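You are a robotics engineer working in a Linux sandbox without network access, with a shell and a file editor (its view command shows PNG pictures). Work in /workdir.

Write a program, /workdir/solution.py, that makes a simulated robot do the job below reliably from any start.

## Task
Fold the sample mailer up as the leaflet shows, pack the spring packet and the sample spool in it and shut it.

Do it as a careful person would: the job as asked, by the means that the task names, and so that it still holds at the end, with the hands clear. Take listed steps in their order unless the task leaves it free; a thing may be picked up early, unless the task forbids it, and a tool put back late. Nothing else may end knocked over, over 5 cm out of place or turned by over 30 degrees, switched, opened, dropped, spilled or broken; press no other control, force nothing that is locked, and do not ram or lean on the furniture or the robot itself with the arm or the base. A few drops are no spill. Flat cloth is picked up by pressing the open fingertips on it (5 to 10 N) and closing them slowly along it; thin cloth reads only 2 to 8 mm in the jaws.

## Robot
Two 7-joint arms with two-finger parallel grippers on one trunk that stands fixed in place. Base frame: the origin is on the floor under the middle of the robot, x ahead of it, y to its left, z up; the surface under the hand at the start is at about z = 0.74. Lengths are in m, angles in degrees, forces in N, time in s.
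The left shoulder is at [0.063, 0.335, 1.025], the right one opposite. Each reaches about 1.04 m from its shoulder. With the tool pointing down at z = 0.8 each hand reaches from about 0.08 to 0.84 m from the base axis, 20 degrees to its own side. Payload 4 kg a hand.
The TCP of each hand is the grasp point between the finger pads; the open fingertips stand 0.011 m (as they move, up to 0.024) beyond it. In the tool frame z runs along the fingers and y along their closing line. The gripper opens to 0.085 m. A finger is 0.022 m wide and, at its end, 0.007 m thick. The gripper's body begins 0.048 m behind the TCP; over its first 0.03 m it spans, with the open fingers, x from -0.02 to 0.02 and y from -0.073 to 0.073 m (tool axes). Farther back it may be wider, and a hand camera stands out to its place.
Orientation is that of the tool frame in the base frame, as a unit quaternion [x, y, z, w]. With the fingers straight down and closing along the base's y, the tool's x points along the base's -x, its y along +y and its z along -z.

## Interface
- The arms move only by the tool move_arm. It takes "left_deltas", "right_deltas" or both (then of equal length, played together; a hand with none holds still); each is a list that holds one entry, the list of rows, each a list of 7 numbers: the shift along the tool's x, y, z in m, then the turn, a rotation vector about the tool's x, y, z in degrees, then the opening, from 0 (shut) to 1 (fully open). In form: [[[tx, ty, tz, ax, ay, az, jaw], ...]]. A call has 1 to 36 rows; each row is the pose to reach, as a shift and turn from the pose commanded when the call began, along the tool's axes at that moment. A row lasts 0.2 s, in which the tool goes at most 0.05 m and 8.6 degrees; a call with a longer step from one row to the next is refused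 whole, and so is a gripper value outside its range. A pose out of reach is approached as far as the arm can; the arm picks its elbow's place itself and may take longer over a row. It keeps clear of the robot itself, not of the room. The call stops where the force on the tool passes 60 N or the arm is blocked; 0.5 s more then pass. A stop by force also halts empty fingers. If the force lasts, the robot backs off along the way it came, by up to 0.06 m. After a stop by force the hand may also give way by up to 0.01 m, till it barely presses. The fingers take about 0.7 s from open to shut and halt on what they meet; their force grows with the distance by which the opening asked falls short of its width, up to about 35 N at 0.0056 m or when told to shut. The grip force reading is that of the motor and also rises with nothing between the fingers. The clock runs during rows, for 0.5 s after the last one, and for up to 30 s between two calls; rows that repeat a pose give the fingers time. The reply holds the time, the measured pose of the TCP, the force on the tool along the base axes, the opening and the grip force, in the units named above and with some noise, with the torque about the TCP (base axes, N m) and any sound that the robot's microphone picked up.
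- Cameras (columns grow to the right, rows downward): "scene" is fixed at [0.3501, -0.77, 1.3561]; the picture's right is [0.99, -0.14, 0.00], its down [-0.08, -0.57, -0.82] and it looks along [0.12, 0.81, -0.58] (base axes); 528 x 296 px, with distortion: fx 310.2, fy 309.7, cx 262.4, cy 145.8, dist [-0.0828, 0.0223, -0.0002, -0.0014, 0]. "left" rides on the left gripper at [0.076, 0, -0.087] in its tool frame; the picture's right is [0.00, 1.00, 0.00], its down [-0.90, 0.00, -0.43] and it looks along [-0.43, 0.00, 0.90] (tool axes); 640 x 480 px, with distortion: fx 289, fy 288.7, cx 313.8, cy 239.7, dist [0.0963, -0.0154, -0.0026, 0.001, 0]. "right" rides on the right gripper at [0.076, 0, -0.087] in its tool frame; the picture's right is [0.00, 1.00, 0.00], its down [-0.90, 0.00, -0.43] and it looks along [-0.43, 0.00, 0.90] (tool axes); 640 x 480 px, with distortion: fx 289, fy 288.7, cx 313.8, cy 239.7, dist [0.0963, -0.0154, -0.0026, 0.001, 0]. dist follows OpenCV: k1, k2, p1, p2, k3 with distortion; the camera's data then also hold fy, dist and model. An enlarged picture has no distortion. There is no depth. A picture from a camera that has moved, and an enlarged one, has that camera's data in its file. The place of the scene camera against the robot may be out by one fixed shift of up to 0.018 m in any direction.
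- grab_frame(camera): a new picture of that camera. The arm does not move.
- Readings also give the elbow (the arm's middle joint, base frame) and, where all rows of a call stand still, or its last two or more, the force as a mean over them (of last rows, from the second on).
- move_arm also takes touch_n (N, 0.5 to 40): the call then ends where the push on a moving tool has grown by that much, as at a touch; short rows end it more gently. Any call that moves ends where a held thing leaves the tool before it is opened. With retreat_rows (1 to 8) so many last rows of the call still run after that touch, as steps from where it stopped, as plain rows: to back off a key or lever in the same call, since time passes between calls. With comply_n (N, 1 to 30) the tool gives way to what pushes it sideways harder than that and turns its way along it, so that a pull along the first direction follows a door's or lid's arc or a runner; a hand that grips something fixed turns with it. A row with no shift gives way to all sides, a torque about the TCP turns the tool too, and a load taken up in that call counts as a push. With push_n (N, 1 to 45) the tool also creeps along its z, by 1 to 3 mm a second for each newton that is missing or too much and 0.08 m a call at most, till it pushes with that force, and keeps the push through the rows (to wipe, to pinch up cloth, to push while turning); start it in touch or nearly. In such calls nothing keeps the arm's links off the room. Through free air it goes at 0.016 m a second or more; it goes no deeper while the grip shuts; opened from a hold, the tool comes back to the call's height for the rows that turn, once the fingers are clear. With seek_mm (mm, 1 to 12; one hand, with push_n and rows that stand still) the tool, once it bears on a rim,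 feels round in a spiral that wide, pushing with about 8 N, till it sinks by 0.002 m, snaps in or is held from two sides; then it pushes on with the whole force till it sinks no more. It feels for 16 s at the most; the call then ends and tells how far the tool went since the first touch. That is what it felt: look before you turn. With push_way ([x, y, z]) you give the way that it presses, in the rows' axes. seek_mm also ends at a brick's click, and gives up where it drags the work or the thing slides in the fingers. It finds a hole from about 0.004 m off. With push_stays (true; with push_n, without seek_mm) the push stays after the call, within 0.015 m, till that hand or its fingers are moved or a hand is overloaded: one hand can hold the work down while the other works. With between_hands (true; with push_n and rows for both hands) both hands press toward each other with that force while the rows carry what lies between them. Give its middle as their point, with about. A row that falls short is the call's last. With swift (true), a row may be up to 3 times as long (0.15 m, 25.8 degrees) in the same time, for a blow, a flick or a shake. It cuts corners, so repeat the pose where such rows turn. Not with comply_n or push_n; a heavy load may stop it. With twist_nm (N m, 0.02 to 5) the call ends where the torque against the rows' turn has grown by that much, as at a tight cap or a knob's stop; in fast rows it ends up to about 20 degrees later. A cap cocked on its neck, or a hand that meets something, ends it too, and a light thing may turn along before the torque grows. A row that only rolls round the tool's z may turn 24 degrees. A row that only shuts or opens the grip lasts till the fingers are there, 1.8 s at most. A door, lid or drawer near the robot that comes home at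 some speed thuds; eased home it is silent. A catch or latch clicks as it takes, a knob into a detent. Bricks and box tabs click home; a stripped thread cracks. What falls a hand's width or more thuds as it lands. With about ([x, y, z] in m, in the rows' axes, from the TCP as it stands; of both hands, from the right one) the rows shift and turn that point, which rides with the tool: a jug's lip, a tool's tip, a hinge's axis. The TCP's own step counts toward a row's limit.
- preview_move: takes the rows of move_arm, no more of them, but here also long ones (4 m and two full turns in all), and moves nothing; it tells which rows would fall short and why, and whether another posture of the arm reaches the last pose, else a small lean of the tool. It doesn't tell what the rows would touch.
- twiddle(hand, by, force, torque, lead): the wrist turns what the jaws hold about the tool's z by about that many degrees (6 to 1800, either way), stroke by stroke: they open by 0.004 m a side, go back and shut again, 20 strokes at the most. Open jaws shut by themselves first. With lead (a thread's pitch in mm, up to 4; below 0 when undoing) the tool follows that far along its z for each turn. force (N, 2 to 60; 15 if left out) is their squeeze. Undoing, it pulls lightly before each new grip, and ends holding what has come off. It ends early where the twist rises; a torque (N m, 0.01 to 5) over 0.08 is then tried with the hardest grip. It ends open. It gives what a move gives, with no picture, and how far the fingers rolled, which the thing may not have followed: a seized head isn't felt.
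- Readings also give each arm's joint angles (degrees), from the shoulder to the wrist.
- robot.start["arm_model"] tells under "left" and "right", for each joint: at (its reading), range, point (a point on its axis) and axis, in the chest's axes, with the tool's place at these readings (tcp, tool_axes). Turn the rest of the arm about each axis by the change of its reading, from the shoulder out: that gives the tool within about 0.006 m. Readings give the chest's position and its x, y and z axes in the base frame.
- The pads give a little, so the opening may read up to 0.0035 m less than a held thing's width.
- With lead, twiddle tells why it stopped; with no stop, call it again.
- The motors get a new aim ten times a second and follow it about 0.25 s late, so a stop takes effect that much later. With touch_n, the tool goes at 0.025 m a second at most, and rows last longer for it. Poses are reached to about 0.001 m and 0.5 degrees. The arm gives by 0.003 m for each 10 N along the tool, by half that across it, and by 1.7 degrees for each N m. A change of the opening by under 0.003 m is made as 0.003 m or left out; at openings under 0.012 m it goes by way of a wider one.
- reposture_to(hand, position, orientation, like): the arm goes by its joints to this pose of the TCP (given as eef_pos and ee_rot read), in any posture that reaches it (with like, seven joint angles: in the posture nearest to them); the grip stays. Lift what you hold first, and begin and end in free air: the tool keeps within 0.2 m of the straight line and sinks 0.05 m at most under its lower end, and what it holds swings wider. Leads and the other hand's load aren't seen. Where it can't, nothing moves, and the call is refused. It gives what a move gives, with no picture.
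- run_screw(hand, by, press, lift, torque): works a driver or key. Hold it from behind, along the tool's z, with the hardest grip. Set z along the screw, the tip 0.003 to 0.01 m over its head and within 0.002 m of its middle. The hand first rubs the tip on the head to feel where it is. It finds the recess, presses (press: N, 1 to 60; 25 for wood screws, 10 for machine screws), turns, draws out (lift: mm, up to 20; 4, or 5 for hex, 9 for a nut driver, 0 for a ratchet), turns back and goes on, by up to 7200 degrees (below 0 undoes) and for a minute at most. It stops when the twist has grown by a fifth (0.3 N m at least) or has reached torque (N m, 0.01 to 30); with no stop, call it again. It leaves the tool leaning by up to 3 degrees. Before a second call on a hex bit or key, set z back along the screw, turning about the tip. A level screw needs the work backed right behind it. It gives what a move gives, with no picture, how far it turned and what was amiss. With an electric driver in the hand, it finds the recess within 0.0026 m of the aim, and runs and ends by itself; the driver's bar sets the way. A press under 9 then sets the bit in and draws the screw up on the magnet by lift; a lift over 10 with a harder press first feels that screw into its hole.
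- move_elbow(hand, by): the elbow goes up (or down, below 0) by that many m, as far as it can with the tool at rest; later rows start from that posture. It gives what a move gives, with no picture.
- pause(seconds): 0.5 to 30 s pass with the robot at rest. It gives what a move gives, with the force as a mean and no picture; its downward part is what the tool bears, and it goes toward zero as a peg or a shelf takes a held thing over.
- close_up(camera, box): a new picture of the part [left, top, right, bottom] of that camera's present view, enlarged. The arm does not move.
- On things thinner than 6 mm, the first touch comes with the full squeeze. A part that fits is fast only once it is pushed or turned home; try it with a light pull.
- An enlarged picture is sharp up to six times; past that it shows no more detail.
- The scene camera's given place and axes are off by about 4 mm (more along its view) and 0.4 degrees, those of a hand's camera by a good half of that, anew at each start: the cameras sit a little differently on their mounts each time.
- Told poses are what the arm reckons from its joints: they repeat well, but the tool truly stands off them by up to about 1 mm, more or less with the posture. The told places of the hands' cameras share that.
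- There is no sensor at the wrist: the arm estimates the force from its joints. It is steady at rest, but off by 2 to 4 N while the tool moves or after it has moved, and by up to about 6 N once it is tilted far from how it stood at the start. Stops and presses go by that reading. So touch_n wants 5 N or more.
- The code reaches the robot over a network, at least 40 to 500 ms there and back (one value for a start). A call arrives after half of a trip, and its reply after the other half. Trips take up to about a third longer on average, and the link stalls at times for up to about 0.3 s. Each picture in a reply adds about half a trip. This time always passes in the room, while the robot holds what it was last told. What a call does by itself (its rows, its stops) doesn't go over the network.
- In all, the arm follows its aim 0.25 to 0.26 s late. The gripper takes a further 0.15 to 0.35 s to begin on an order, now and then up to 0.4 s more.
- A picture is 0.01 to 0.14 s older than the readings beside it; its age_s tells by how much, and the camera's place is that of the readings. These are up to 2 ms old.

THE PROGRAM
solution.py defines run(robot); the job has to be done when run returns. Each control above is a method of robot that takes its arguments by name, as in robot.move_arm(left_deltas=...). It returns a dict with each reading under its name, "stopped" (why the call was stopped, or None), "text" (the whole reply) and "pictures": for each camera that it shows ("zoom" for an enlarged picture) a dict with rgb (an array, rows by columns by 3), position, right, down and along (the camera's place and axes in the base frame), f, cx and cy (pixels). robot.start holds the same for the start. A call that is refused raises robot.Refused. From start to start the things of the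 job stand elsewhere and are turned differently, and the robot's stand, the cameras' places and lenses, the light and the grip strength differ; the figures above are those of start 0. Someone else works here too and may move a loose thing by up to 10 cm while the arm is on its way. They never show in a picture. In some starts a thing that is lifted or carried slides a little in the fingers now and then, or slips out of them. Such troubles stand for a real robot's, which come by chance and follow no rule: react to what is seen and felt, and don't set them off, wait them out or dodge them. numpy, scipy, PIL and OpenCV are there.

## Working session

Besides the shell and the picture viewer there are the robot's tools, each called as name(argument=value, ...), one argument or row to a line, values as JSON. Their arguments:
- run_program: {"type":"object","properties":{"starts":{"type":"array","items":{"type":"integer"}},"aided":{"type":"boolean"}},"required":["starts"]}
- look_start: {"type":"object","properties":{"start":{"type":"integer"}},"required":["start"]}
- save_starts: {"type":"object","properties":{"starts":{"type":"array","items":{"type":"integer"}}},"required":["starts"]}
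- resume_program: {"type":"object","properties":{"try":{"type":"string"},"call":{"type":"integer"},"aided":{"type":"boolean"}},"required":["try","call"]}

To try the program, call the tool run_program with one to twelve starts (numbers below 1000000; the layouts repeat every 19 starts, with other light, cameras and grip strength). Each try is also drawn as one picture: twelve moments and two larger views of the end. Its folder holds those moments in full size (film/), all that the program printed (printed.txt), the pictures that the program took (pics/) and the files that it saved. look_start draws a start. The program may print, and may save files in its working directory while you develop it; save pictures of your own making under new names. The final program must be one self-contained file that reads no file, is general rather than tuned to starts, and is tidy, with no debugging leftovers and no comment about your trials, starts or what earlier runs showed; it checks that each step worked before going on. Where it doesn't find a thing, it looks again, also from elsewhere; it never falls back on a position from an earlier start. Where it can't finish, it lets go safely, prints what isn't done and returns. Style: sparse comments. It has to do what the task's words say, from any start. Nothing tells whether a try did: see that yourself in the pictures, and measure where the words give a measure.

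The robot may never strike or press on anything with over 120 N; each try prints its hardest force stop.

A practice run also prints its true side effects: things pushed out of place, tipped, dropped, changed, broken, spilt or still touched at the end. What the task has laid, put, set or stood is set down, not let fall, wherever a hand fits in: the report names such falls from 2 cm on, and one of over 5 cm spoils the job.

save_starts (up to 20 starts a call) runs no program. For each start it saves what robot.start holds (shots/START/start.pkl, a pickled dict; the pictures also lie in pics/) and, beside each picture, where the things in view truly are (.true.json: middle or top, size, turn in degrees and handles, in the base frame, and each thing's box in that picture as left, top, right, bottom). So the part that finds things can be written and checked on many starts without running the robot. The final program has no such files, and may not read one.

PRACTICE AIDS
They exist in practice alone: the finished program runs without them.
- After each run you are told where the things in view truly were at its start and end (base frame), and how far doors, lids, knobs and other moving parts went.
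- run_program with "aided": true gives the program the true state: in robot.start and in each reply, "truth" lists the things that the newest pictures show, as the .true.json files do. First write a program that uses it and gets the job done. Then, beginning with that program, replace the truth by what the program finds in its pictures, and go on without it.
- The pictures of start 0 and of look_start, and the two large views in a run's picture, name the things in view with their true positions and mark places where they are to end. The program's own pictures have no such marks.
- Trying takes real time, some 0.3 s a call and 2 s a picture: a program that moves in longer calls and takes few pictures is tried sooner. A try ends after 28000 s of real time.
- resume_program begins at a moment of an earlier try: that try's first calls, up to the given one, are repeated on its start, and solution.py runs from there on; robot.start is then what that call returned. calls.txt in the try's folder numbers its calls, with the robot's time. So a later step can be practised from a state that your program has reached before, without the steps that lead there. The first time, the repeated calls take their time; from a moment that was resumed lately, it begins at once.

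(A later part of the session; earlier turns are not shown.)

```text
taken t=145  off [-0.4 -0.1  0.4] tilt 0 peak 4 hands 177 arms 173  
      now F/L.a_pad:34 F/L.b_pad:34 | was 
ear t=152 rbe=163 off [-2.1  1.3  0.9] tilt 0 peak 13 hands 999 arms 511  
      now F/L.a_pad:34 F/L.b_pad:34 B/R.a_pad:2 rbe/R.b_pad:3 | was rbe/R.b_finger:11 rbe/R.b_pad:12 rI/R.box:2
ear t=161 rfe=165 rbe=84 off [ 0.8 -1.6 -0.4] tilt 1 peak 7 hands 999 arms 498  
      now F/L.a_pad:33 F/L.b_pad:35 F/R.b_pad:1 rfe/R.a_pad:3 | was rbe/R.b_pad:2 rfe/R.a_finger:2
under t=170 F=76 B=84 rfe=86 rO=3 rT=3 rI=3 off [-8.  -2.5 -0. ] tilt 12 peak 11 hands 999 arms 503  
      now F/L.a_pad:33 F/L.b_pad:35 rI/R.a_finger:9 | was rfe/R.a_pad:2
square t=182 F=87 B=87 rO=30 rT=1 rI=0 off [-0.1  0.4  0.2] tilt 0 peak 11 hands 999 arms 473  
      now F/L.a_pad:34 F/L.b_pad:34 | was rI/R.a_finger:7 rI/R.b_pad:1 rW/R.a_pad:6 rW/R.b_pad:6
flat t=192 rfe=89 rbe=89 rO=89 rT=104 rI=7 off [-2.3  0.7  0.6] tilt 0 peak 7 hands 999 arms 340  
      now F/L.a_pad:34 F/L.b_pad:34 rI/R.a_pad:6 | was rI/R.a_finger:1 rI/R.b_pad:3
down t=195 rI=54 off [-1.   0.1  0.3] tilt 0 peak 11 hands 61 arms 167  
      now F/L.a_pad:34 F/L.b_pad:34 rO/R.b_link:1 rI/R.a_pad:2 | was rI/R.a_pad:8 rO/R.b_pad:4
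seat t=198 rT=78 rI=101 off [-0.7 -1.3 -0.2] tilt 0 peak 5 hands 61 arms 168 LOCK 
      now F/L.a_pad:33 F/L.b_pad:35 rO/R.b_pad:7 rI/R.a_pad:8 | was rI/R.a_pad:13
seat t=207 F=89 rT=91 rI=90 off [ 0.1 -9.  -2.6] tilt 0 peak 21 hands 62 arms 172 LOCK 
      now F/L.a_pad:29 F/L.b_pad:39 rO/R.b_pad:7 rI/R.a_pad:4 | was base/R.a_pad:19
let go t=209 rI=88 off [-1.  -0.3  0. ] tilt 0 peak 1 hands 58 arms 176 LOCK 
      now F/L.a_pad:34 F/L.b_pad:34 | was 
taken t=222  off [-0.9 -0.2  0.1] tilt 0 peak 1 hands 57 arms 176 LOCK 
      now rO/R.b_pad:34 rI/R.a_pad:34 | was F/L.a_pad:34 F/L.b_pad:34
ear t=234 lbe=164 rT=92 off [ 1.3  1.2 -0.4] tilt 0 peak 5 hands 122 arms 233 LOCK 
      now B/L.b_pad:2 lbe/L.a_pad:3 rO/R.b_pad:35 rI/R.a_pad:33 | was lbe/L.a_finger:2
ear t=242 F=85 lfe=164 lbe=85 off [ 0.9 -1.   0.3] tilt 0 peak 7 hands 999 arms 414 LOCK 
      now F/L.a_pad:2 L.b_pad/lfe:3 rO/R.b_pad:34 rI/R.a_pad:33 | was lbe/L.a_pad:2 L.b_finger/lfe:2 L.b_pad/lfe:5
under t=251 lfe=85 off [ 1.8 -0.2  0.2] tilt 8 peak 2 hands 999 arms 421 LOCK 
      now rO/R.b_pad:34 rI/R.a_pad:34 | was L.b_pad/lfe:2
square t=263 F=87 lO=31 off [-0.   0.4 -0.2] tilt 0 peak 3 hands 999 arms 380 LOCK 
      now rO/R.b_pad:34 rI/R.a_pad:34 | was lI/L.b_finger:3 lI/L.a_pad:1 lW/L.a_pad:6 lW/L.b_pad:6
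flat t=273 lfe=89 lbe=89 lO=89 lT=104 lI=7 off [ 2.1  1.1 -0.3] tilt 0 peak 7 hands 999 arms 249 LOCK 
      now lI/L.b_pad:6 rO/R.b_pad:35 rI/R.a_pad:32 | was lI/L.b_finger:2 lI/L.a_pad:1
down t=276 lI=54 off [ 0.8  1.  -0.3] tilt 0 peak 14 hands 39 arms 74 LOCK 
      now lO/L.a_link:2 lI/L.b_pad:2 rO/R.b_pad:34 rI/R.a_pad:33 | was lI/L.b_pad:8 lO/L.a_pad:7
seat t=279 lT=78 lI=101 off [ 0.7 -0.6  0.1] tilt 0 peak 8 hands 40 arms 75 LOCKLOCK 
      now lO/L.a_pad:8 lI/L.b_pad:8 rO/R.b_pad:34 rI/R.a_pad:33 | was 
seat t=288 lT=89 lI=91 off [  1.3 -11.2   4.7] tilt 0 peak 21 hands 48 arms 82 LOCKLOCK 
      now lO/L.a_pad:8 lI/L.b_pad:7 rO/R.b_pad:35 rI/R.a_pad:33 | was base/L.b_pad:17
let go t=290 lI=89 off [ 0.2 -1.   0. ] tilt 0 peak 1 hands 48 arms 85 LOCKLOCK 
      now rO/R.b_pad:34 rI/R.a_pad:34 | was 
picked t=309 lT=91 off [-0.  0.  0.] tilt 0 peak 1 hands 75 arms 132 LOCKLOCK 
      now packet/R.a_pad:21 packet/R.b_pad:21 | was rO/R.b_pad:34 rI/R.a_pad:34
lowered t=318  off [-0.  0.  0.] tilt 0 peak 0 hands 999 arms 275 LOCKLOCK 
      now packet/R.a_pad:21 packet/R.b_pad:21 | was 
picked t=331  off [-0.  0. -0.] tilt 0 peak 0 hands 178 arms 175 LOCKLOCK 
      now L.a_pad/spool:19 L.b_pad/spool:19 | was 
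lowered t=341  off [-0.  0. -0.] tilt 0 peak 7 hands 999 arms 270 LOCKLOCK 
      now L.a_pad/spool:20 L.b_pad/spool:20 | was 
taken t=352 F=89 off [-0.1 -1.4 -0. ] tilt 0 peak 3 hands 178 arms 175 LOCKLOCK 
      now F/R.a_pad:34 F/R.b_pad:34 | was L.b_finger/packet:3
wing t=363 B=90 lW=180 off [ 2.4  0.4 -0.8] tilt 1 peak 7 hands 999 arms 479 LOCKLOCK 
      now F/R.a_pad:34 F/R.b_pad:34 L/L.a_pad:17 L/L.b_pad:18 lW/L.a_pad:18 lW/L.b_pad:16 | was lW/L.a_finger:4
taken t=374 B=88 lW=93 off [ 0.7 -1.7 -0. ] tilt 0 peak 2 hands 999 arms 595 LOCKLOCK 
      now F/L.a_pad:34 F/L.b_pad:34 | was F/R.a_pad:34 F/R.b_pad:34 L/L.b_pad:3 lW/L.a_pad:3
wing t=382 B=90 rW=180 off [-2.6  0.6  0.8] tilt 1 peak 6 hands 999 arms 639 LOCKLOCK 
      now F/L.a_pad:34 F/L.b_pad:34 L/R.a_pad:19 L/R.b_pad:16 rW/R.a_pad:16 rW/R.b_pad:18 | was rW/R.b_finger:4
tuck t=393 L=6 rW=94 K=100 off [ 0.  0. -0.] tilt 0 peak 4 hands 999 arms 569 LOCKLOCK 
      now F/L.a_pad:34 F/L.b_pad:34 K/R.a_finger:3 | was L/R.a_pad:3 rW/R.b_pad:3
half t=405 B=91 L=34 K=89 off [ 0.4 -0.1 -0.1] tilt 0 peak 5 hands 999 arms 574 LOCKLOCK {'right': (0, [-43, 101, -89, 141, -9, -45, 18])}
      now F/L.a_pad:34 F/L.b_pad:34 K/R.b_pad:4 | was K/R.a_finger:3
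edge t=410 L=59 K=109 off [0.3 3.5 1.7] tilt 0 peak 6 hands 999 arms 633 LOCKLOCK 
      now L/R.a_pad:4 K/R.b_pad:6 | was 
in t=411 F=87 L=66 K=102 off [0.2 5.2 1.9] tilt 0 peak 3 hands 999 arms 720 LOCKLOCK 
      now B/lT:1 B/rT:1 L/R.a_pad:4 K/R.b_pad:5 | was 
held t=416 F=82 rT=90 L=70 K=98 off [0.  6.3 2.5] tilt 0 peak 5 hands 999 arms 514 LOCKLOCK 
      now F/K:3 L/L.b_pad:4 | was L/R.a_pad:4 K/R.b_pad:5 F/R.b_link:2
pressed t=420 F=85 B=90 L=93 K=86 off [0.  6.4 2.4] tilt 0 peak 7 hands 999 arms 565 LOCKLOCK 
      now K/base:4 F/K:2 L/L.b_pad:5 | was L/L.a_pad:5
real	0m35.103s
user	0m35.042s
sys	0m0.131s
```

```bash
cd /workdir; ls dev
```

```text
aid.py
base.py
draw.py
e1.py
e10.py
e11.py
e12.py
e13.py
e14.py
e2.py
e3.py
e4.py
e5.py
e6.py
e7.py
e8.py
e9.py
ed.py
fake.py
flt.sh
kin.py
last.sh
lay.py
model.py
mont.py
p_arms.py
p_fold.py
p_fold_anchor.py
p_fold_old.py
p_fold_v3.py
p_model.py
p_noeyes.py
rm.py
sim.py
t1.py
t2.py
t3.py
t4.py
t5.py
t6.py
vis.py
```

```bash
cd /workdir/dev; cat p_arms.py p_model.py p_noeyes.py
```

```text
import re

import cv2
import numpy as np
from scipy.optimize import least_squares
from scipy.spatial.transform import Rotation as Rot

# Table frame: mm, x to the robot's right, y ahead, z up from the table top.
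TABLE_AXES = np.array([[0., 1, 0], [-1, 0, 0], [0, 0, 1]])
TABLE_ORIGIN = np.array([0, 0, 0.74])
RIGHT, LEFT = 1, -1
NAME = {RIGHT: 'right', LEFT: 'left'}
FAST, MID, SLOW = 40, 14, 5
PACKET, SPOOL = 'spring packet', 'sample spool'
WIDTH = {PACKET: 42, SPOOL: 52}


class Failed(Exception):
    """A step can't be finished."""


class Upset(Failed):
    """A move didn't go as planned; the step may be tried again."""


def turn(vector):
    return Rot.from_rotvec(vector, degrees=True).as_matrix()


def sin(a):
    return np.sin(np.radians(a))


def cos(a):
    return np.cos(np.radians(a))


def wrap(a, period=360):
    return (a + period / 2) % period - period / 2


def tip_length(gap):
    return np.sqrt(57.5 ** 2 - (gap / 2 - 5.7) ** 2) - 34


def way(x, y, z, az=90, lean=(0, 0), gap=0, speed=FAST):
    """A waypoint: fingertip place, heading of the camera side, lean of the wrist, opening, mm a row."""
    return np.array([x, y, z, az, *lean, gap, speed], float)


def fork(*args, **kwargs):
    """A waypoint that places the tip of the finger on the tool's +y side."""
    w = way(*args, **kwargs)
    w[:3] -= tool_axes(w)[:, 1] * w[6] / 2
    return w


def mirrored(w):
    return w * [-1, 1, 1, -1, -1, 1, 1, 1] + [0, 0, 0, 180, 0, 0, 0, 0]


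def jaws(w, gap, speed=None):
    return np.r_[w[:6], gap, speed or w[7]]


def backed(w, distance):
    return np.r_[w[:3] - distance * tool_axes(w)[:, 2], w[3:]]


def dwell(w, rows):
    """Rows of a set length at one pose: rows that stand quite still would wait for the fingers."""
    return [backed(w, 0.3 * (k % 2)) for k in range(rows)]


def tool_axes(w):
    return turn([-w[5], w[4], 0]) @ turn([0, 0, w[3]]) @ np.diag([1., -1, -1])


def tool_pose(w):
    axes = tool_axes(w)
    return TABLE_ORIGIN + TABLE_AXES @ (w[:3] - axes[:, 2] * tip_length(w[6])) / 1000, TABLE_AXES @ axes


def rows_between(a, b):
    (p, r), (q, s) = tool_pose(a), tool_pose(a + (b - a) / 50)
    length = max(50000 * np.linalg.norm(q - p), np.linalg.norm(b[:3] - a[:3]))
    angle = 50 * np.degrees(Rot.from_matrix(r.T @ s).magnitude())
    n = int(np.ceil(max(1, length / b[7], angle / 7.5, abs(b[6] - a[6]) / 20)))
    return [a + (b - a) * k / n for k in range(1, n + 1)]


class Arms:
    def __init__(self, robot):
        self.robot = robot
        self.reply = robot.start
        self.aim, self.at, self.clicks = {}, {}, 0
        for hand in NAME:
            self.sync(hand, 90, self.gap(hand))

    def pose(self, hand):
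        name = NAME[hand]
        return np.array(self.reply[name + '_eef_pos']), Rot.from_quat(self.reply[name + '_ee_rot']).as_matrix()

    def gap(self, hand):
        return float(np.clip(1000 * self.reply[NAME[hand] + '_finger_gap'], 0, 85))

    def force(self, hand):
        return TABLE_AXES.T @ self.reply[NAME[hand] + '_wrist_force']

    def tip(self, hand, gap=None):
        p, axes = self.pose(hand)
        return TABLE_AXES.T @ (1000 * (p - TABLE_ORIGIN) + axes[:, 2] * tip_length(self.gap(hand) if gap is None else gap))

    def sync(self, hand, az, gap):
        self.aim[hand] = self.pose(hand)
        axes = TABLE_AXES.T @ self.aim[hand][1]
        back = -axes[:, 2]
        flat = np.hypot(*back[:2]) + 1e-9
        lean = back[:2] / flat * np.degrees(np.arctan2(flat, back[2]))
        side = turn([lean[1], -lean[0], 0]) @ axes[:, 0]
        az += wrap(np.degrees(np.arctan2(side[1], side[0])) - az)
        self.at[hand] = way(*self.tip(hand, gap), az, lean, gap)

    def wait(self, seconds):
        self.reply = self.robot.pause(seconds=seconds)

    def delta(self, hand, w):
        (p, r), (q, s) = self.aim[hand], tool_pose(w)
        return [*map(float, r.T @ (q - p)), *map(float, Rot.from_matrix(r.T @ s).as_rotvec(degrees=True)),
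                float(np.clip(w[6] / 85, 0, 1))]

    def repose(self, hand, w, like):
        position, axes = tool_pose(w)
        self.reply = self.robot.reposture_to(hand=NAME[hand], position=position.tolist(),
                                             orientation=Rot.from_matrix(axes).as_quat().tolist(), like=like)
        self.sync(hand, w[3], self.at[hand][6])

    def move(self, paths, carrying=False, **options):
        """Plays waypoint lists {hand: [...]} together."""
        rows = {hand: [r for a, b in zip([self.at[hand]] + path, path) for r in rows_between(a, b)]
                for hand, path in paths.items()}
        while rows:
            count = min(36, max(map(len, rows.values())))
            part = {hand: [r[min(k, len(r) - 1)] for k in range(count)] for hand, r in rows.items()}
            deltas = {NAME[hand] + '_deltas': [[self.delta(hand, w) for w in r]] for hand, r in part.items()}
            self.reply = self.robot.move_arm(**deltas, **options)
            why = self.reply['stopped']
            self.clicks += ' '.join(re.findall('heard:.*', self.reply['text'])).count('click')
            row = re.search(r'row (\d+)', why or '')
            count = int(np.clip(int(row.group(1)), 1, count)) if row else count
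            for hand, r in part.items():
                self.at[hand], self.aim[hand] = r[count - 1], tool_pose(r[count - 1])
            rows = {hand: r[count:] for hand, r in rows.items() if r[count:]}
            for hand, w in list(self.at.items()):
                if why or NAME[hand] + ' hand out of reach' in self.reply['text']:
                    self.sync(hand, w[3], w[6])
                    if why or hand in rows:
                        rows[hand] = rows_between(self.at[hand], np.r_[w[:7], FAST]) + rows.get(hand, [])
            if why and (carrying or 'left the tool' not in why):
                raise Upset(why)


def both_sides(half):
    return half + [(-x, y) for x, y in reversed(half)]


def blank():
    """The mailer's panels, flat, with the lid toward +y: parent, a point and the direction of the crease, outline."""
    ear = [(90, 60), (139, 60), (142, 63), (142, 101), (118, 115), (90, 117)]
    wing = [(82, 121), (100, 125.5), (118, 141.5), (135, 168), (135, 202), (82, 221)]
    inner = [(163.2, 53.5), (223.5, 51), (223.5, 41), (226.5, 39), (226.5, 20), (223.5, 18)]
    panels = {
        'base': (None, (0, 0), (1, 0), both_sides([(93.3, -56.5), (93.3, 56.5)])),
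        'front': ('base', (0, -56.5), (-1, 0), both_sides([(90, -56.5), (90, -119.5), (10, -119.5), (8, -113), (3, -110)])),
        'back': ('base', (0, 56.5), (1, 0), both_sides([(90, 56.5), (90, 119.5)])),
        'lid': ('back', (0, 119.5), (1, 0), both_sides([(82, 119.5), (82, 229.2)])),
        'tuck': ('lid', (0, 229.2), (1, 0), both_sides([(77, 229.2), (77, 266), (72, 280), (58, 286)])),
    }
    for side, name in NAME.items():
        for part, parent, x, outline in (
                ('front ear', 'front', 90, np.array(ear) * [1, -1]),
                ('back ear', 'back', 90, ear),
                ('outer', 'base', 93.3, [(93.3, -57.5), (156.3, -57.5), (156.3, 57.5), (93.3, 57.5)]),
                ('top', name + ' outer', 156.3, [(156.3, -53.5), (163.2, -53.5), (163.2, 53.5), (156.3, 53.5)]),
                ('inner', name + ' top', 163.2, inner + [(x, -y) for x, y in reversed(inner)]),
                ('wing', 'lid', 82, wing)):
            panels[f'{name} {part}'] = (parent, (side * x, 0), (0, -side), np.array(outline) * [side, 1])
    return panels


PANELS = blank()


class Eyes:
    def __init__(self, robot): pass
```

```bash
cd /workdir/dev; cat p_fold.py
```

```text
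HOME_JOINTS = [0, 20, 0, 100, 0, 60, 0]
WORK = np.array([0., 500, 0])
PARKING = {PACKET: (450, 540), SPOOL: (450, 440)}
FRONT_GRIP = way(-40, -58.3, 33, 180, (-25, -3), 50, MID)
WALL_GRIP = way(-90, -8, 9, -90, (0, -5), 30, MID)
CORNER_GRIP = way(-57, -58, 63, 0, (-60, 0), 24, MID)
FRONT_TILT = way(-40, -58.3, 61, 180, (-28, -3), 0, MID)
WALL_TILT = way(-92, -8, 11, -90, (-9, -5), 0, 8)


def press(x, y, az, lean, depth, top=90, drag=(0, 0)):
    low = 3 + 11 * sin(np.hypot(*lean))
    return [way(x, y, top, az, lean, 85), way(x, y, low + 6, az, lean, 85, 25),
            way(x + drag[0], y + drag[1], low - depth, az, lean, 85, 8)]


def edge_lift(hinge, out, length, az):
    """Shut fingers bear on a flap's edge and take it up by friction: the approach and the stroke."""
    def arc(angle, inset, speed=SLOW):
        reach = length - inset
        return way(*(np.array(hinge) + np.array(out) * (11 + reach * cos(angle))),
                   reach * sin(angle) + 0.1 * max(inset, 0) - 0.4, az, speed=speed)
    return ([backed(arc(0, -8, FAST), 94), backed(arc(0, -8, FAST), 14), arc(0, -8, 8)],
            [arc(0, 19), arc(25, 19), arc(45, 13), arc(62, 7), arc(45, -12, MID), arc(3, -12, MID)])


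def on_wall(end, angle, reach=52, lean=18, off=5, sink=0, speed=MID):
    return way(-25, end * (56.5 + reach * cos(angle) + off * sin(angle)), 1.4 + reach * sin(angle) - off * cos(angle) - sink,
               225 - 45 * end, (0, end * lean), speed=speed)


def astride(rise, bend, x=52, slack=2, speed=8):
    """Jaws from the side over the tuck's crease, one pad's edge on the lid and one on the tuck."""
    lid, tuck = (np.array([-cos(a), sin(a)]) for a in (rise, rise - bend))
    crease = [56.5, 64.4] + 109.7 * lid
    a, b = crease - 52 * lid, crease + 37 * tuck
    slope = np.degrees(np.arctan2(b[1] - a[1], a[0] - b[0]))
    y, z = (a + b) / 2 + 12 * np.array([sin(slope), cos(slope)])
    return way(x, y, z - 1, 180 - slope, (86, 0), min(85, np.linalg.norm(a - b) + slack), speed)


class Job:
    """Moves are written in the mailer's frame with the right hand as the main one, and mirrored for the left."""

    def __init__(self, robot):
        self.arms, self.eyes = Arms(robot), Eyes(robot)
        self.place = None
        self.angles = dict.fromkeys(PANELS, 0.)
        self.items = {}
        self.side = RIGHT
        self.grip = None

    def note(self, tag):
        pass

    def own(self, *panels):
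        return [f'{NAME[self.side]} {panel}' for panel in panels]

    def least(self, *panels):
        return min(self.angles[panel] for panel in self.own(*panels))

    def to_table(self, w, place=None):
        place = self.place if place is None else place
        w = mirrored(w) if self.side == LEFT else w.copy()
        spin = turn([0, 0, place[2]])[:2, :2]
        w[:2], w[3], w[4:6] = place[:2] + spin @ w[:2], w[3] + place[2], spin @ w[4:6]
        return w

    def go(self, main=(), other=(), place=None, **options):
        self.arms.move({hand: [self.to_table(w, place) for w in path]
                        for hand, path in ((self.side, main), (-self.side, other)) if path}, **options)

    def near(self, place, distance, angle):
        return np.hypot(*(self.place - place)[:2]) < distance and abs(wrap(self.place[2] - place[2])) < angle

    def until(self, done, act, look, trouble, tries=4):
        for attempt in range(tries):
            if done():
                return
            try:
                act(attempt)
            except Upset as e:
                self.note(f'UPSET {e}')
                self.let_go(*([self.side] if self.grip is not None else NAME))
            look()
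        if trouble and not done():
            raise Failed(trouble)

    def let_go(self, *hands, by=24):
        opened = {hand: jaws(self.arms.at[hand], min(85, self.arms.at[hand][6] + by), 25) for hand in hands}
        self.arms.move({hand: [w] * 3 + [backed(w, 85)] for hand, w in opened.items()})

    # Looking

    def look(self, hands, panels=()):
        raise NotImplementedError

    def survey(self, *panels):
        self.arms.move({h: [way(180 * h, 450, 330, 90, (0, -15), 85)] for h in NAME})
        self.look(NAME, panels)

    def survey_across(self, *panels):
        self.arms.move({h: [np.r_[self.arms.at[h][:2], 240, self.arms.at[h][3:7], FAST], way(140 * h, 435, 280, 90 - 90 * h, gap=85)]
                        for h in NAME})
        self.look(NAME, panels)

    def survey_inside(self, *panels):
        above = way(135, -25, 180, 270, gap=85)
        self.go([above], [mirrored(above)], place=self.place * [1, 1, 0])
        self.look(NAME, ('back', 'lid', 'tuck') + panels)

    def view(self, *panels):
        """Looks with the main hand, and renews the other hand's grip if the mailer is not where it should hold it."""
        for _ in range(4):
            self.go([way(200, -20, 190, 180, (55, 0), 85)], place=WORK)
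            self.look([self.side], ('back',) + panels)
            if self.arms.gap(-self.side) > 1.5 and self.near(WORK, 8, 4):
                return
            self.let_go(-self.side)
            self.take(self.grip)
        raise Failed('the mailer could not be held')

    # Getting ready

    def home(self, hand):
        self.arms.repose(hand, way(250 * hand, 450, 330, 90, (0, -15), 85), HOME_JOINTS)

    def clear_table(self):
        for hand in NAME:
            self.home(hand)
        self.survey()
        for item in WIDTH:
            self.seek(item)
            self.until(lambda: abs(self.items[item][0]) > 400, lambda _: self.park(item), lambda: self.seek(item),
                       f'the {item} could not be moved aside')
        self.survey()

    def lay_across(self):
        self.side = RIGHT if wrap(self.place[2]) < 0 else LEFT
        goal = np.array([-45. * self.side, 435, -90 * self.side])
        self.until(lambda: self.near(goal, 15, 5), lambda _: self.turn_blank(goal), self.survey_across,
                   'the flat mailer could not be turned')

    def turn_blank(self, goal):
        begin = self.place

        def corner(place, sx, sy, out=0, z=0, az=0, speed=FAST):
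            x, y, _ = turn([0, 0, place[2]]) @ [sx * (153 + out), sy * (64.5 + out), 0]
            return way(place[0] + x, place[1] + y, z, az + place[2], speed=speed)

        def reach(sx):
            return max(np.hypot(*(corner(begin, h * sx, h * self.side)[:2] - [335 * h, 63])) for h in NAME)

        def cage(*steps):
            self.arms.move({h: [corner(place, h * sx, h * self.side, out, z, az, v) for place, out, z, v in steps] for h in NAME})
        sx = min((1, -1), key=reach)
        middle = (begin[2] + goal[2]) / 2
        az = 90 + wrap(middle - 90, 180) - middle
        cage((begin, 12, 70, FAST), (begin, 12, 12, FAST), (begin, 12, -0.2, 6))
        self.confirm(*NAME)
        cage((begin, -0.5, -0.2, 4), *[(begin + (goal - begin) * k / 16, -0.5, -0.2, 25) for k in range(1, 17)])
        self.place = goal
        cage((goal, 6, 0.5, 5), (goal, 6, 90, FAST))
        self.arms.move({h: [way(200 * h, 435, 160, 90 - 45 * h)] for h in NAME})
        self.note('turned')

    def calibrate(self):
        for az in (45, 135):
            self.arms.move({h: [way(170 * h, 435, 250, 90 + (az - 30) * h, gap=85)] for h in NAME})
            self.look(NAME)

    # The packet and the spool

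    def seek(self, item):
        x, y, _ = self.items[item]
        hand = RIGHT if x > 0 else LEFT
        self.arms.move({hand: [way(x + 20 * hand, y - 12, 130, 90 + 60 * hand, gap=85)]})
        self.look([hand])

    def pick(self, item, lean=0):
        x, y, heading = self.items[item]
        self.side = hand = RIGHT if x > 0 else LEFT
        az = 90 + 60 * hand
        az += wrap(heading - az, 180) if item == PACKET else 0

        def at(z, gap, speed=MID):
            return way(x, y, z + lean / 5, az, (lean * cos(az), lean * sin(az)), gap, speed)
        self.arms.move({hand: [at(45, 80, FAST), at(4, 80)] + [at(4, WIDTH[item] - 4)] * 3})
        self.note('picked')
        self.carry(item, [at(22, WIDTH[item] - 4)])

    def carry(self, item, path, **options):
        if self.arms.gap(self.side) < WIDTH[item] - 2.7:
            raise Upset('nothing between the fingers')
        self.arms.move({self.side: path}, carrying=True, **options)

    def park(self, item):
        def at(z, speed):
            return way(PARKING[item][0] * self.side, PARKING[item][1], z, 90 + 90 * self.side, gap=WIDTH[item] - 4, speed=speed)
        self.pick(item)
        self.carry(item, [at(22, 25), at(4, SLOW)])
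        self.items[item] = at(4, SLOW)[[0, 1, 3]]
        self.let_go(self.side, by=35)

    def packed(self, item):
        x, y, _ = turn([0, 0, -self.place[2]]) @ [*(self.items[item][:2] - self.place[:2]), 0]
        return abs(x) < 70 and abs(y) < 40

    def put_in(self, item):
        def at(y, z, speed=MID, gap=WIDTH[item] - 4):
            return way(59 - WIDTH[item] / 2 - z / 6, y, z, 270, (-11, -14), gap, speed)
        self.seek(item)
        self.pick(item, 14)
        beside = [way(x, -12, z, 270, (0, -14), WIDTH[item] - 4, 25) for x, z in ((240, 25), (200, 80))]
        self.carry(item, [self.to_table(w) for w in beside + [at(-12, 80, 25)]])
        self.look([-self.side])
        self.carry(item, [self.to_table(w) for w in (at(-12, 80), at(0, 40), at(4, 14, SLOW))])
        self.note('lowered')
        self.go([at(4, 13, gap=WIDTH[item] + 9)] * 4 + [at(-14, 90, gap=WIDTH[item] + 9)])

    def pack(self):
        self.let_go(-self.side)
        self.grip = None
        self.survey_inside()
        for item in WIDTH:
            def act(_):
                hand = RIGHT if self.items[item][0] > 0 else LEFT
                self.arms.move({-hand: [way(self.place[0] - 260 * hand, self.place[1] - 30, 180, 90 - 135 * hand, (-25 * hand, 0), 85)]})
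                self.put_in(item)
            self.until(lambda: self.packed(item), act, self.survey_inside, f'the {item} could not be put in')

    # Front and back wall

    def raise_front(self, attempt):
        ready, lift = edge_lift((-30, -56.5), (0, -1), 63, 270)
        self.go(press(-30, 22, 90, (0, 22), 24, drag=(4, -6)), ready)
        self.confirm(-self.side)
        if self.angles['front'] < 18:
            self.go(other=lift)
            self.note('lifted')
        sink = 9 if self.angles['front'] > 70 else 5
        self.go(other=[way(-30, y, z, 270, (0, -18), speed=v) for y, z, v in ((-132, 5, MID), (-110, 18, 8), (-72, 34, MID))]
                + [on_wall(-1, 120), on_wall(-1, 148, speed=8), on_wall(-1, 148, sink=sink)])
        self.arms.wait(12)
        self.note('over')
        self.go(other=[on_wall(-1, a) for a in (120, 95, 70)] + [way(-30, -110, 85, 270, (0, -18))])
        self.note('front')

    def crease_back(self):
        """Pulls the back wall up by the tuck flap, as the wall itself offers no free edge."""
        def swing(angle, gap=0, up=0):
            return way(0, 56.5 + 174.5 * cos(angle), 27 + up + 174.5 * sin(angle), 180, gap=gap, speed=25)
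        ready, lift = edge_lift((0, 229.2), (0, 1), 57, 90)
        self.go(ready)
        self.go(other=[way(0, 60, 110, 270, (0, -18), 85)] + press(0, 145, 270, (0, -28), 23, 50, drag=(4, 6)))
        self.confirm(self.side)
        if self.angles['tuck'] < 18:
            self.go(lift)
            self.note('tuck')
        self.go([way(0, 315, 45, 90), way(0, 262, 45, 180, gap=70), way(0, 262, 2, 180, gap=70, speed=MID),
                 way(0, 247, 4, 180, gap=70, speed=8), way(0, 232, 20, 180, gap=70, speed=8),
                 way(0, 229, 27, 180, gap=20), way(0, 229, 27, 180), way(0, 229, 27, 180)])
        self.note('pinched')
        if self.arms.gap(self.side) < 1.5:
            raise Upset('nothing between the fingers')
        self.go(other=[way(0, 145, 25, 270, (0, -28), 85, MID)] + press(0, 0, 270, (0, -15), 17, 25))
        self.go([swing(a) for a in (10, 20, 30, 40, 50, 60, 70, 80, 70, 60, 50, 42)])
        self.note('raised')
        self.go([swing(42, 60), swing(42, 60, 40)], [way(0, 0, 30, 270, (0, -15), 85, MID), way(0, 0, 75, 270, (0, -15), 85)])

    def raise_back(self, attempt):
        self.go([way(0, 290, 215, 180, (0, 25))], press(-192, 0, 180, (-8, 0), 24, 110))
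        self.confirm(-self.side)
        sink = 14 if self.angles['back'] > 70 else 10
        self.go([way(-25, 280, 65, 180, (0, 55))]
                + [on_wall(1, *k, speed=16) for k in ((28, 150, 55, 10), (50, 135, 55, 10), (70, 110, 50, 10), (90, 80, 45, 8), (120, 52, 30))]
                + [on_wall(1, 146, speed=8), on_wall(1, 148, sink=sink, speed=SLOW)])
        self.arms.wait(20)
        self.note('over')
        self.go([on_wall(1, 120, 52, 30), on_wall(1, 90, 70, 45, 10), on_wall(1, 50, 120, 55)])
        self.note('back')

    def raise_walls(self):
        def look():
            self.survey_across('front', 'back', 'tuck', 'left front ear', 'right front ear', 'left back ear', 'right back ear')
        self.until(lambda: self.angles['front'] > 75, self.raise_front, look, 'the front wall did not come up')
        self.until(lambda: self.angles['front'] > 86.5, self.raise_front, look, None, 1)
        self.until(lambda: self.angles['back'] > 28, lambda _: self.crease_back(), look, 'the back wall could not be creased')
        self.until(lambda: self.angles['back'] > 75, self.raise_back, look, 'the back wall did not come up')
        self.until(lambda: self.angles['back'] > 86.5, self.raise_back, look, None, 1)

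    # Side walls

    def take(self, grip):
        """The other hand takes hold of the mailer, over from the main hand if that has it, and draws it to the work place."""
        self.grip = grip
        shut = jaws(grip, 0, 25)
        self.go(other=[backed(jaws(grip, grip[6], FAST), 85), grip] + [shut] * 3)
        if self.arms.at[self.side][6] == 0:
            self.let_go(self.side)
        if self.arms.gap(-self.side) > 1.5:
            count = 1 if self.near(WORK, 10, 5) else 12
            self.arms.move({-self.side: [self.to_table(shut, self.place + (WORK - self.place) * (k + 1) / count) for k in range(count)]})
            self.place = WORK
        self.note('taken')

    def change_hands(self, grip):
        self.side = -self.side
        self.take(grip)

    def fold_ears(self, attempt):
        def at(x, y, gap=50, speed=FAST, z=20):
            return way(x, end * (y + gap / 2), z, 180, (40 + z, 0), gap, speed)
        for end, ear in ((1, 'back ear'), (-1, 'front ear')):
            if self.least(ear) < 55:
                self.go([at(185, 100, z=40), at(128, 100), at(128, 55, speed=10), at(116, 34, speed=8), at(92, 26, speed=8, z=24),
                         at(68, 32, speed=8, z=31)] + dwell(at(68, 52, 12, z=31), 3))
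                self.note('ear')
                self.go([at(72, 34, z=31), at(120, 34, speed=MID, z=30), at(170, 34, z=30)])

    def crease_side(self, attempt):
        """The holder tilts the mailer, so that a finger gets under the side flap and bends it up."""
        def at(x, y, z, lean=55, speed=MID):
            return way(x, y, z, 270, (lean, 0), 0, speed)
        self.go([at(255, -20, 60, speed=FAST), at(245, -20, 11, speed=FAST)],
                [FRONT_TILT if self.grip is FRONT_GRIP else WALL_TILT], place=WORK)
        self.go([at(208, -20, 9)])
        self.note('under')
        self.go(other=[jaws(self.grip, 0)], place=WORK)
        self.go([self.on_side(a) for a in (20, 40, 60, 75, 60, 40)] + [at(215, -20, 55)])

    @staticmethod
    def on_side(angle):
        reach = min(112, 126 - 0.35 * angle)
        return way(95 + reach * cos(angle) + 7 * sin(angle), angle / 5 - 20, reach * sin(angle) - 6 * cos(angle), 270, (50, 0), 0, MID)

    def square_back(self):
        def at(x, gap, speed=FAST):
            return way(x, 61, 128, 180, (75, 0), gap, speed)
        self.go([at(175, 60), at(120, 60), at(120, 20)] + dwell(at(120, 4), 5) + dwell(at(120, 40), 3) + [at(230, 40)])

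    def roll_side(self, attempt):
        def at(x, z, lean, gap, speed=4):
            return fork(x, -4, z, 270, (lean, -5), gap, speed)

        def astride_wall(z, gap, lean=0):
            return way(min(90, 94.5 - gap / 2) - lean / 4, -8, z, 270, (lean, -5), gap, 2)

        def palm(z, gap):
            return way(89, 20, z, 270, (0, -30), gap, SLOW)
        self.square_back()
        self.note('square')
        self.go([way(230, -20, 50, 270, (55, 0))] + [self.on_side(a) for a in (22, 40, 60, 75)])
        self.go([at(104, 94, 40, 50, 10), at(84, 91, 40, 50, 8), at(72, 79, 35, 50), at(69, 66, 30, 45), at(69, 56, 30, 45)])
        self.note('flat')
        self.go([at(62, 51, 25, 42), at(62, 40, 10, 35), at(68, 25, 0, 27), at(62, 10, 0, 33)])
        self.note('down')
        squeeze = [astride_wall(10, 22)] * 2 + [astride_wall(10, 15)] * 2 + [astride_wall(10, 11)] * 3
        rock = [astride_wall(10, 0)] * 2 + [astride_wall(12, 0, 8), astride_wall(9, 0)]
        push = ([astride_wall(16, 16)] * 3 + [palm(18, 16), palm(3, 16)] + [palm(3, 11)] * 3
                + [palm(-4, 11), palm(18, 11), astride_wall(10, 11)])
        for stroke in (squeeze, push, rock, push):
            self.go(stroke)
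            self.note('seat')
            if self.arms.clicks >= 2 and stroke is push:
                break
        self.angles.update(dict.fromkeys(self.own('outer', 'top', 'inner', 'front ear', 'back ear'), 90.))
        self.let_go(self.side, by=16)
        self.note('let go')

    def side_wall(self):
        self.view(*self.own('front ear', 'back ear'))
        self.until(lambda: self.least('front ear', 'back ear') > 55, self.fold_ears,
                   lambda: self.view(*self.own('front ear', 'back ear')), 'the ears did not fold in')
        self.until(lambda: self.least('outer') > 24, self.crease_side, lambda: self.view(*self.own('outer')),
                   'a side flap did not come up')
        self.arms.clicks = 0
        self.until(lambda: self.arms.clicks >= 2, self.roll_side, lambda: self.view(*self.own('outer')),
                   'the tabs of a side wall did not click home', 1)

    def side_walls(self):
        self.arms.move({self.side: [self.to_table(way(200, -20, 190, 180, (55, 0), 85), WORK)]})
        self.take(FRONT_GRIP)
        self.side_wall()
        self.change_hands(WALL_GRIP)
        self.side_wall()

    # The lid

    def fold_tuck(self, attempt):
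        """Only just past square: the tuck's spring against the front wall is what keeps the lid shut."""
        def at(y, z, speed=8):
            return way(40, y, z, 55, (69, -48), 0, speed)
        self.go([way(170, -40, 230, 120, (70, -20)), at(36, 245, FAST)]
                + [at(69.5 - 57 * sin(k), 181 + 57 * cos(k)) for k in (35, 50, 70, 90)] + [at(6, 174)])
        self.note('tuck')
        self.go([at(0, 225, MID), way(170, -40, 220, 120, (70, -20), 44)])

    def fold_wing(self, attempt):
        def at(x, y, gap, speed=FAST):
            return way(x, y + gap / 2, 122, 180, (80, 0), gap, speed)
        self.go([at(175, 86, 44), at(122, 86, 44), at(122, 66, 44, 6), at(115, 40, 50, 8), at(88, 24, 55, 8), at(55, 28, 50, 8)])
        self.go([at(50, 45, 26, 6)] + dwell(at(52, 58, 0), 5))
        self.note('wing')
        self.go([at(58, 32, 50)] * 2 + [at(110, 32, 50, MID), at(170, 30, 44)])

    def fold_flaps(self):
        def wing():
            self.until(lambda: self.least('wing') > 70, self.fold_wing, lambda: self.view(*self.own('wing')),
                       'a wing of the lid did not fold')
        self.side = LEFT
        self.take(CORNER_GRIP)
        self.view('lid', 'tuck')
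        wing()
        self.change_hands(CORNER_GRIP)
        self.view('lid', 'tuck')
        wing()
        self.until(lambda: self.angles['tuck'] > 47, self.fold_tuck, lambda: self.view('lid', 'tuck'), 'the tuck flap did not fold')

    def rise(self):
        return 180 - self.angles['back'] - self.angles['lid']

    def close_lid(self, attempt):
        def push(z, speed=FAST):
            return way(-20, -30, z, 0, (-25, 0), 0, speed)
        rise, bend = self.rise(), self.angles['tuck']
        if rise > 25:
            self.go([way(190, 20, 230, 180, (60, 0), 85), astride(rise + 8, bend - 4, 160, speed=FAST), astride(rise + 8, bend - 4, speed=25)]
                    + [astride(a, max(bend, 150 - a * 1.1)) for a in (85, 70, 55) if a < rise])
            self.note('half')
            if self.grip is not None:
                self.let_go(-self.side, by=16)
                self.grip = None
            self.go(other=[way(-150, -60, 160, 0, (-45, 0))])
            self.go([astride(45, 104), astride(37, 116), astride(31, 116, speed=4)])
            self.note('edge')
            self.go([astride(24, 112, speed=4)])
            self.note('in')
            self.go(other=[push(140), push(101, 8)])
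            self.go([astride(24, 112, slack=22)] * 2 + [astride(24, 112, 105, 22, MID), way(190, -20, 150, 180, (70, 0), 85)])
            self.note('held')
        else:
            self.go(other=[push(140), push(105, MID)])
        self.go(other=[push(64, 4)])
        self.arms.wait(5)
        self.note('pressed')
        self.go(other=[push(72, 2), push(150)])

    def shut(self):
        def look():
            above = way(200, -70, 170, 190, (50, -15), 85)
            self.go([above], [mirrored(above)], place=self.place * [1, 1, 0])
            self.look(NAME, ('lid', 'tuck'))
        self.until(lambda: self.rise() < 4, self.close_lid, look, 'the lid did not stay shut')
```

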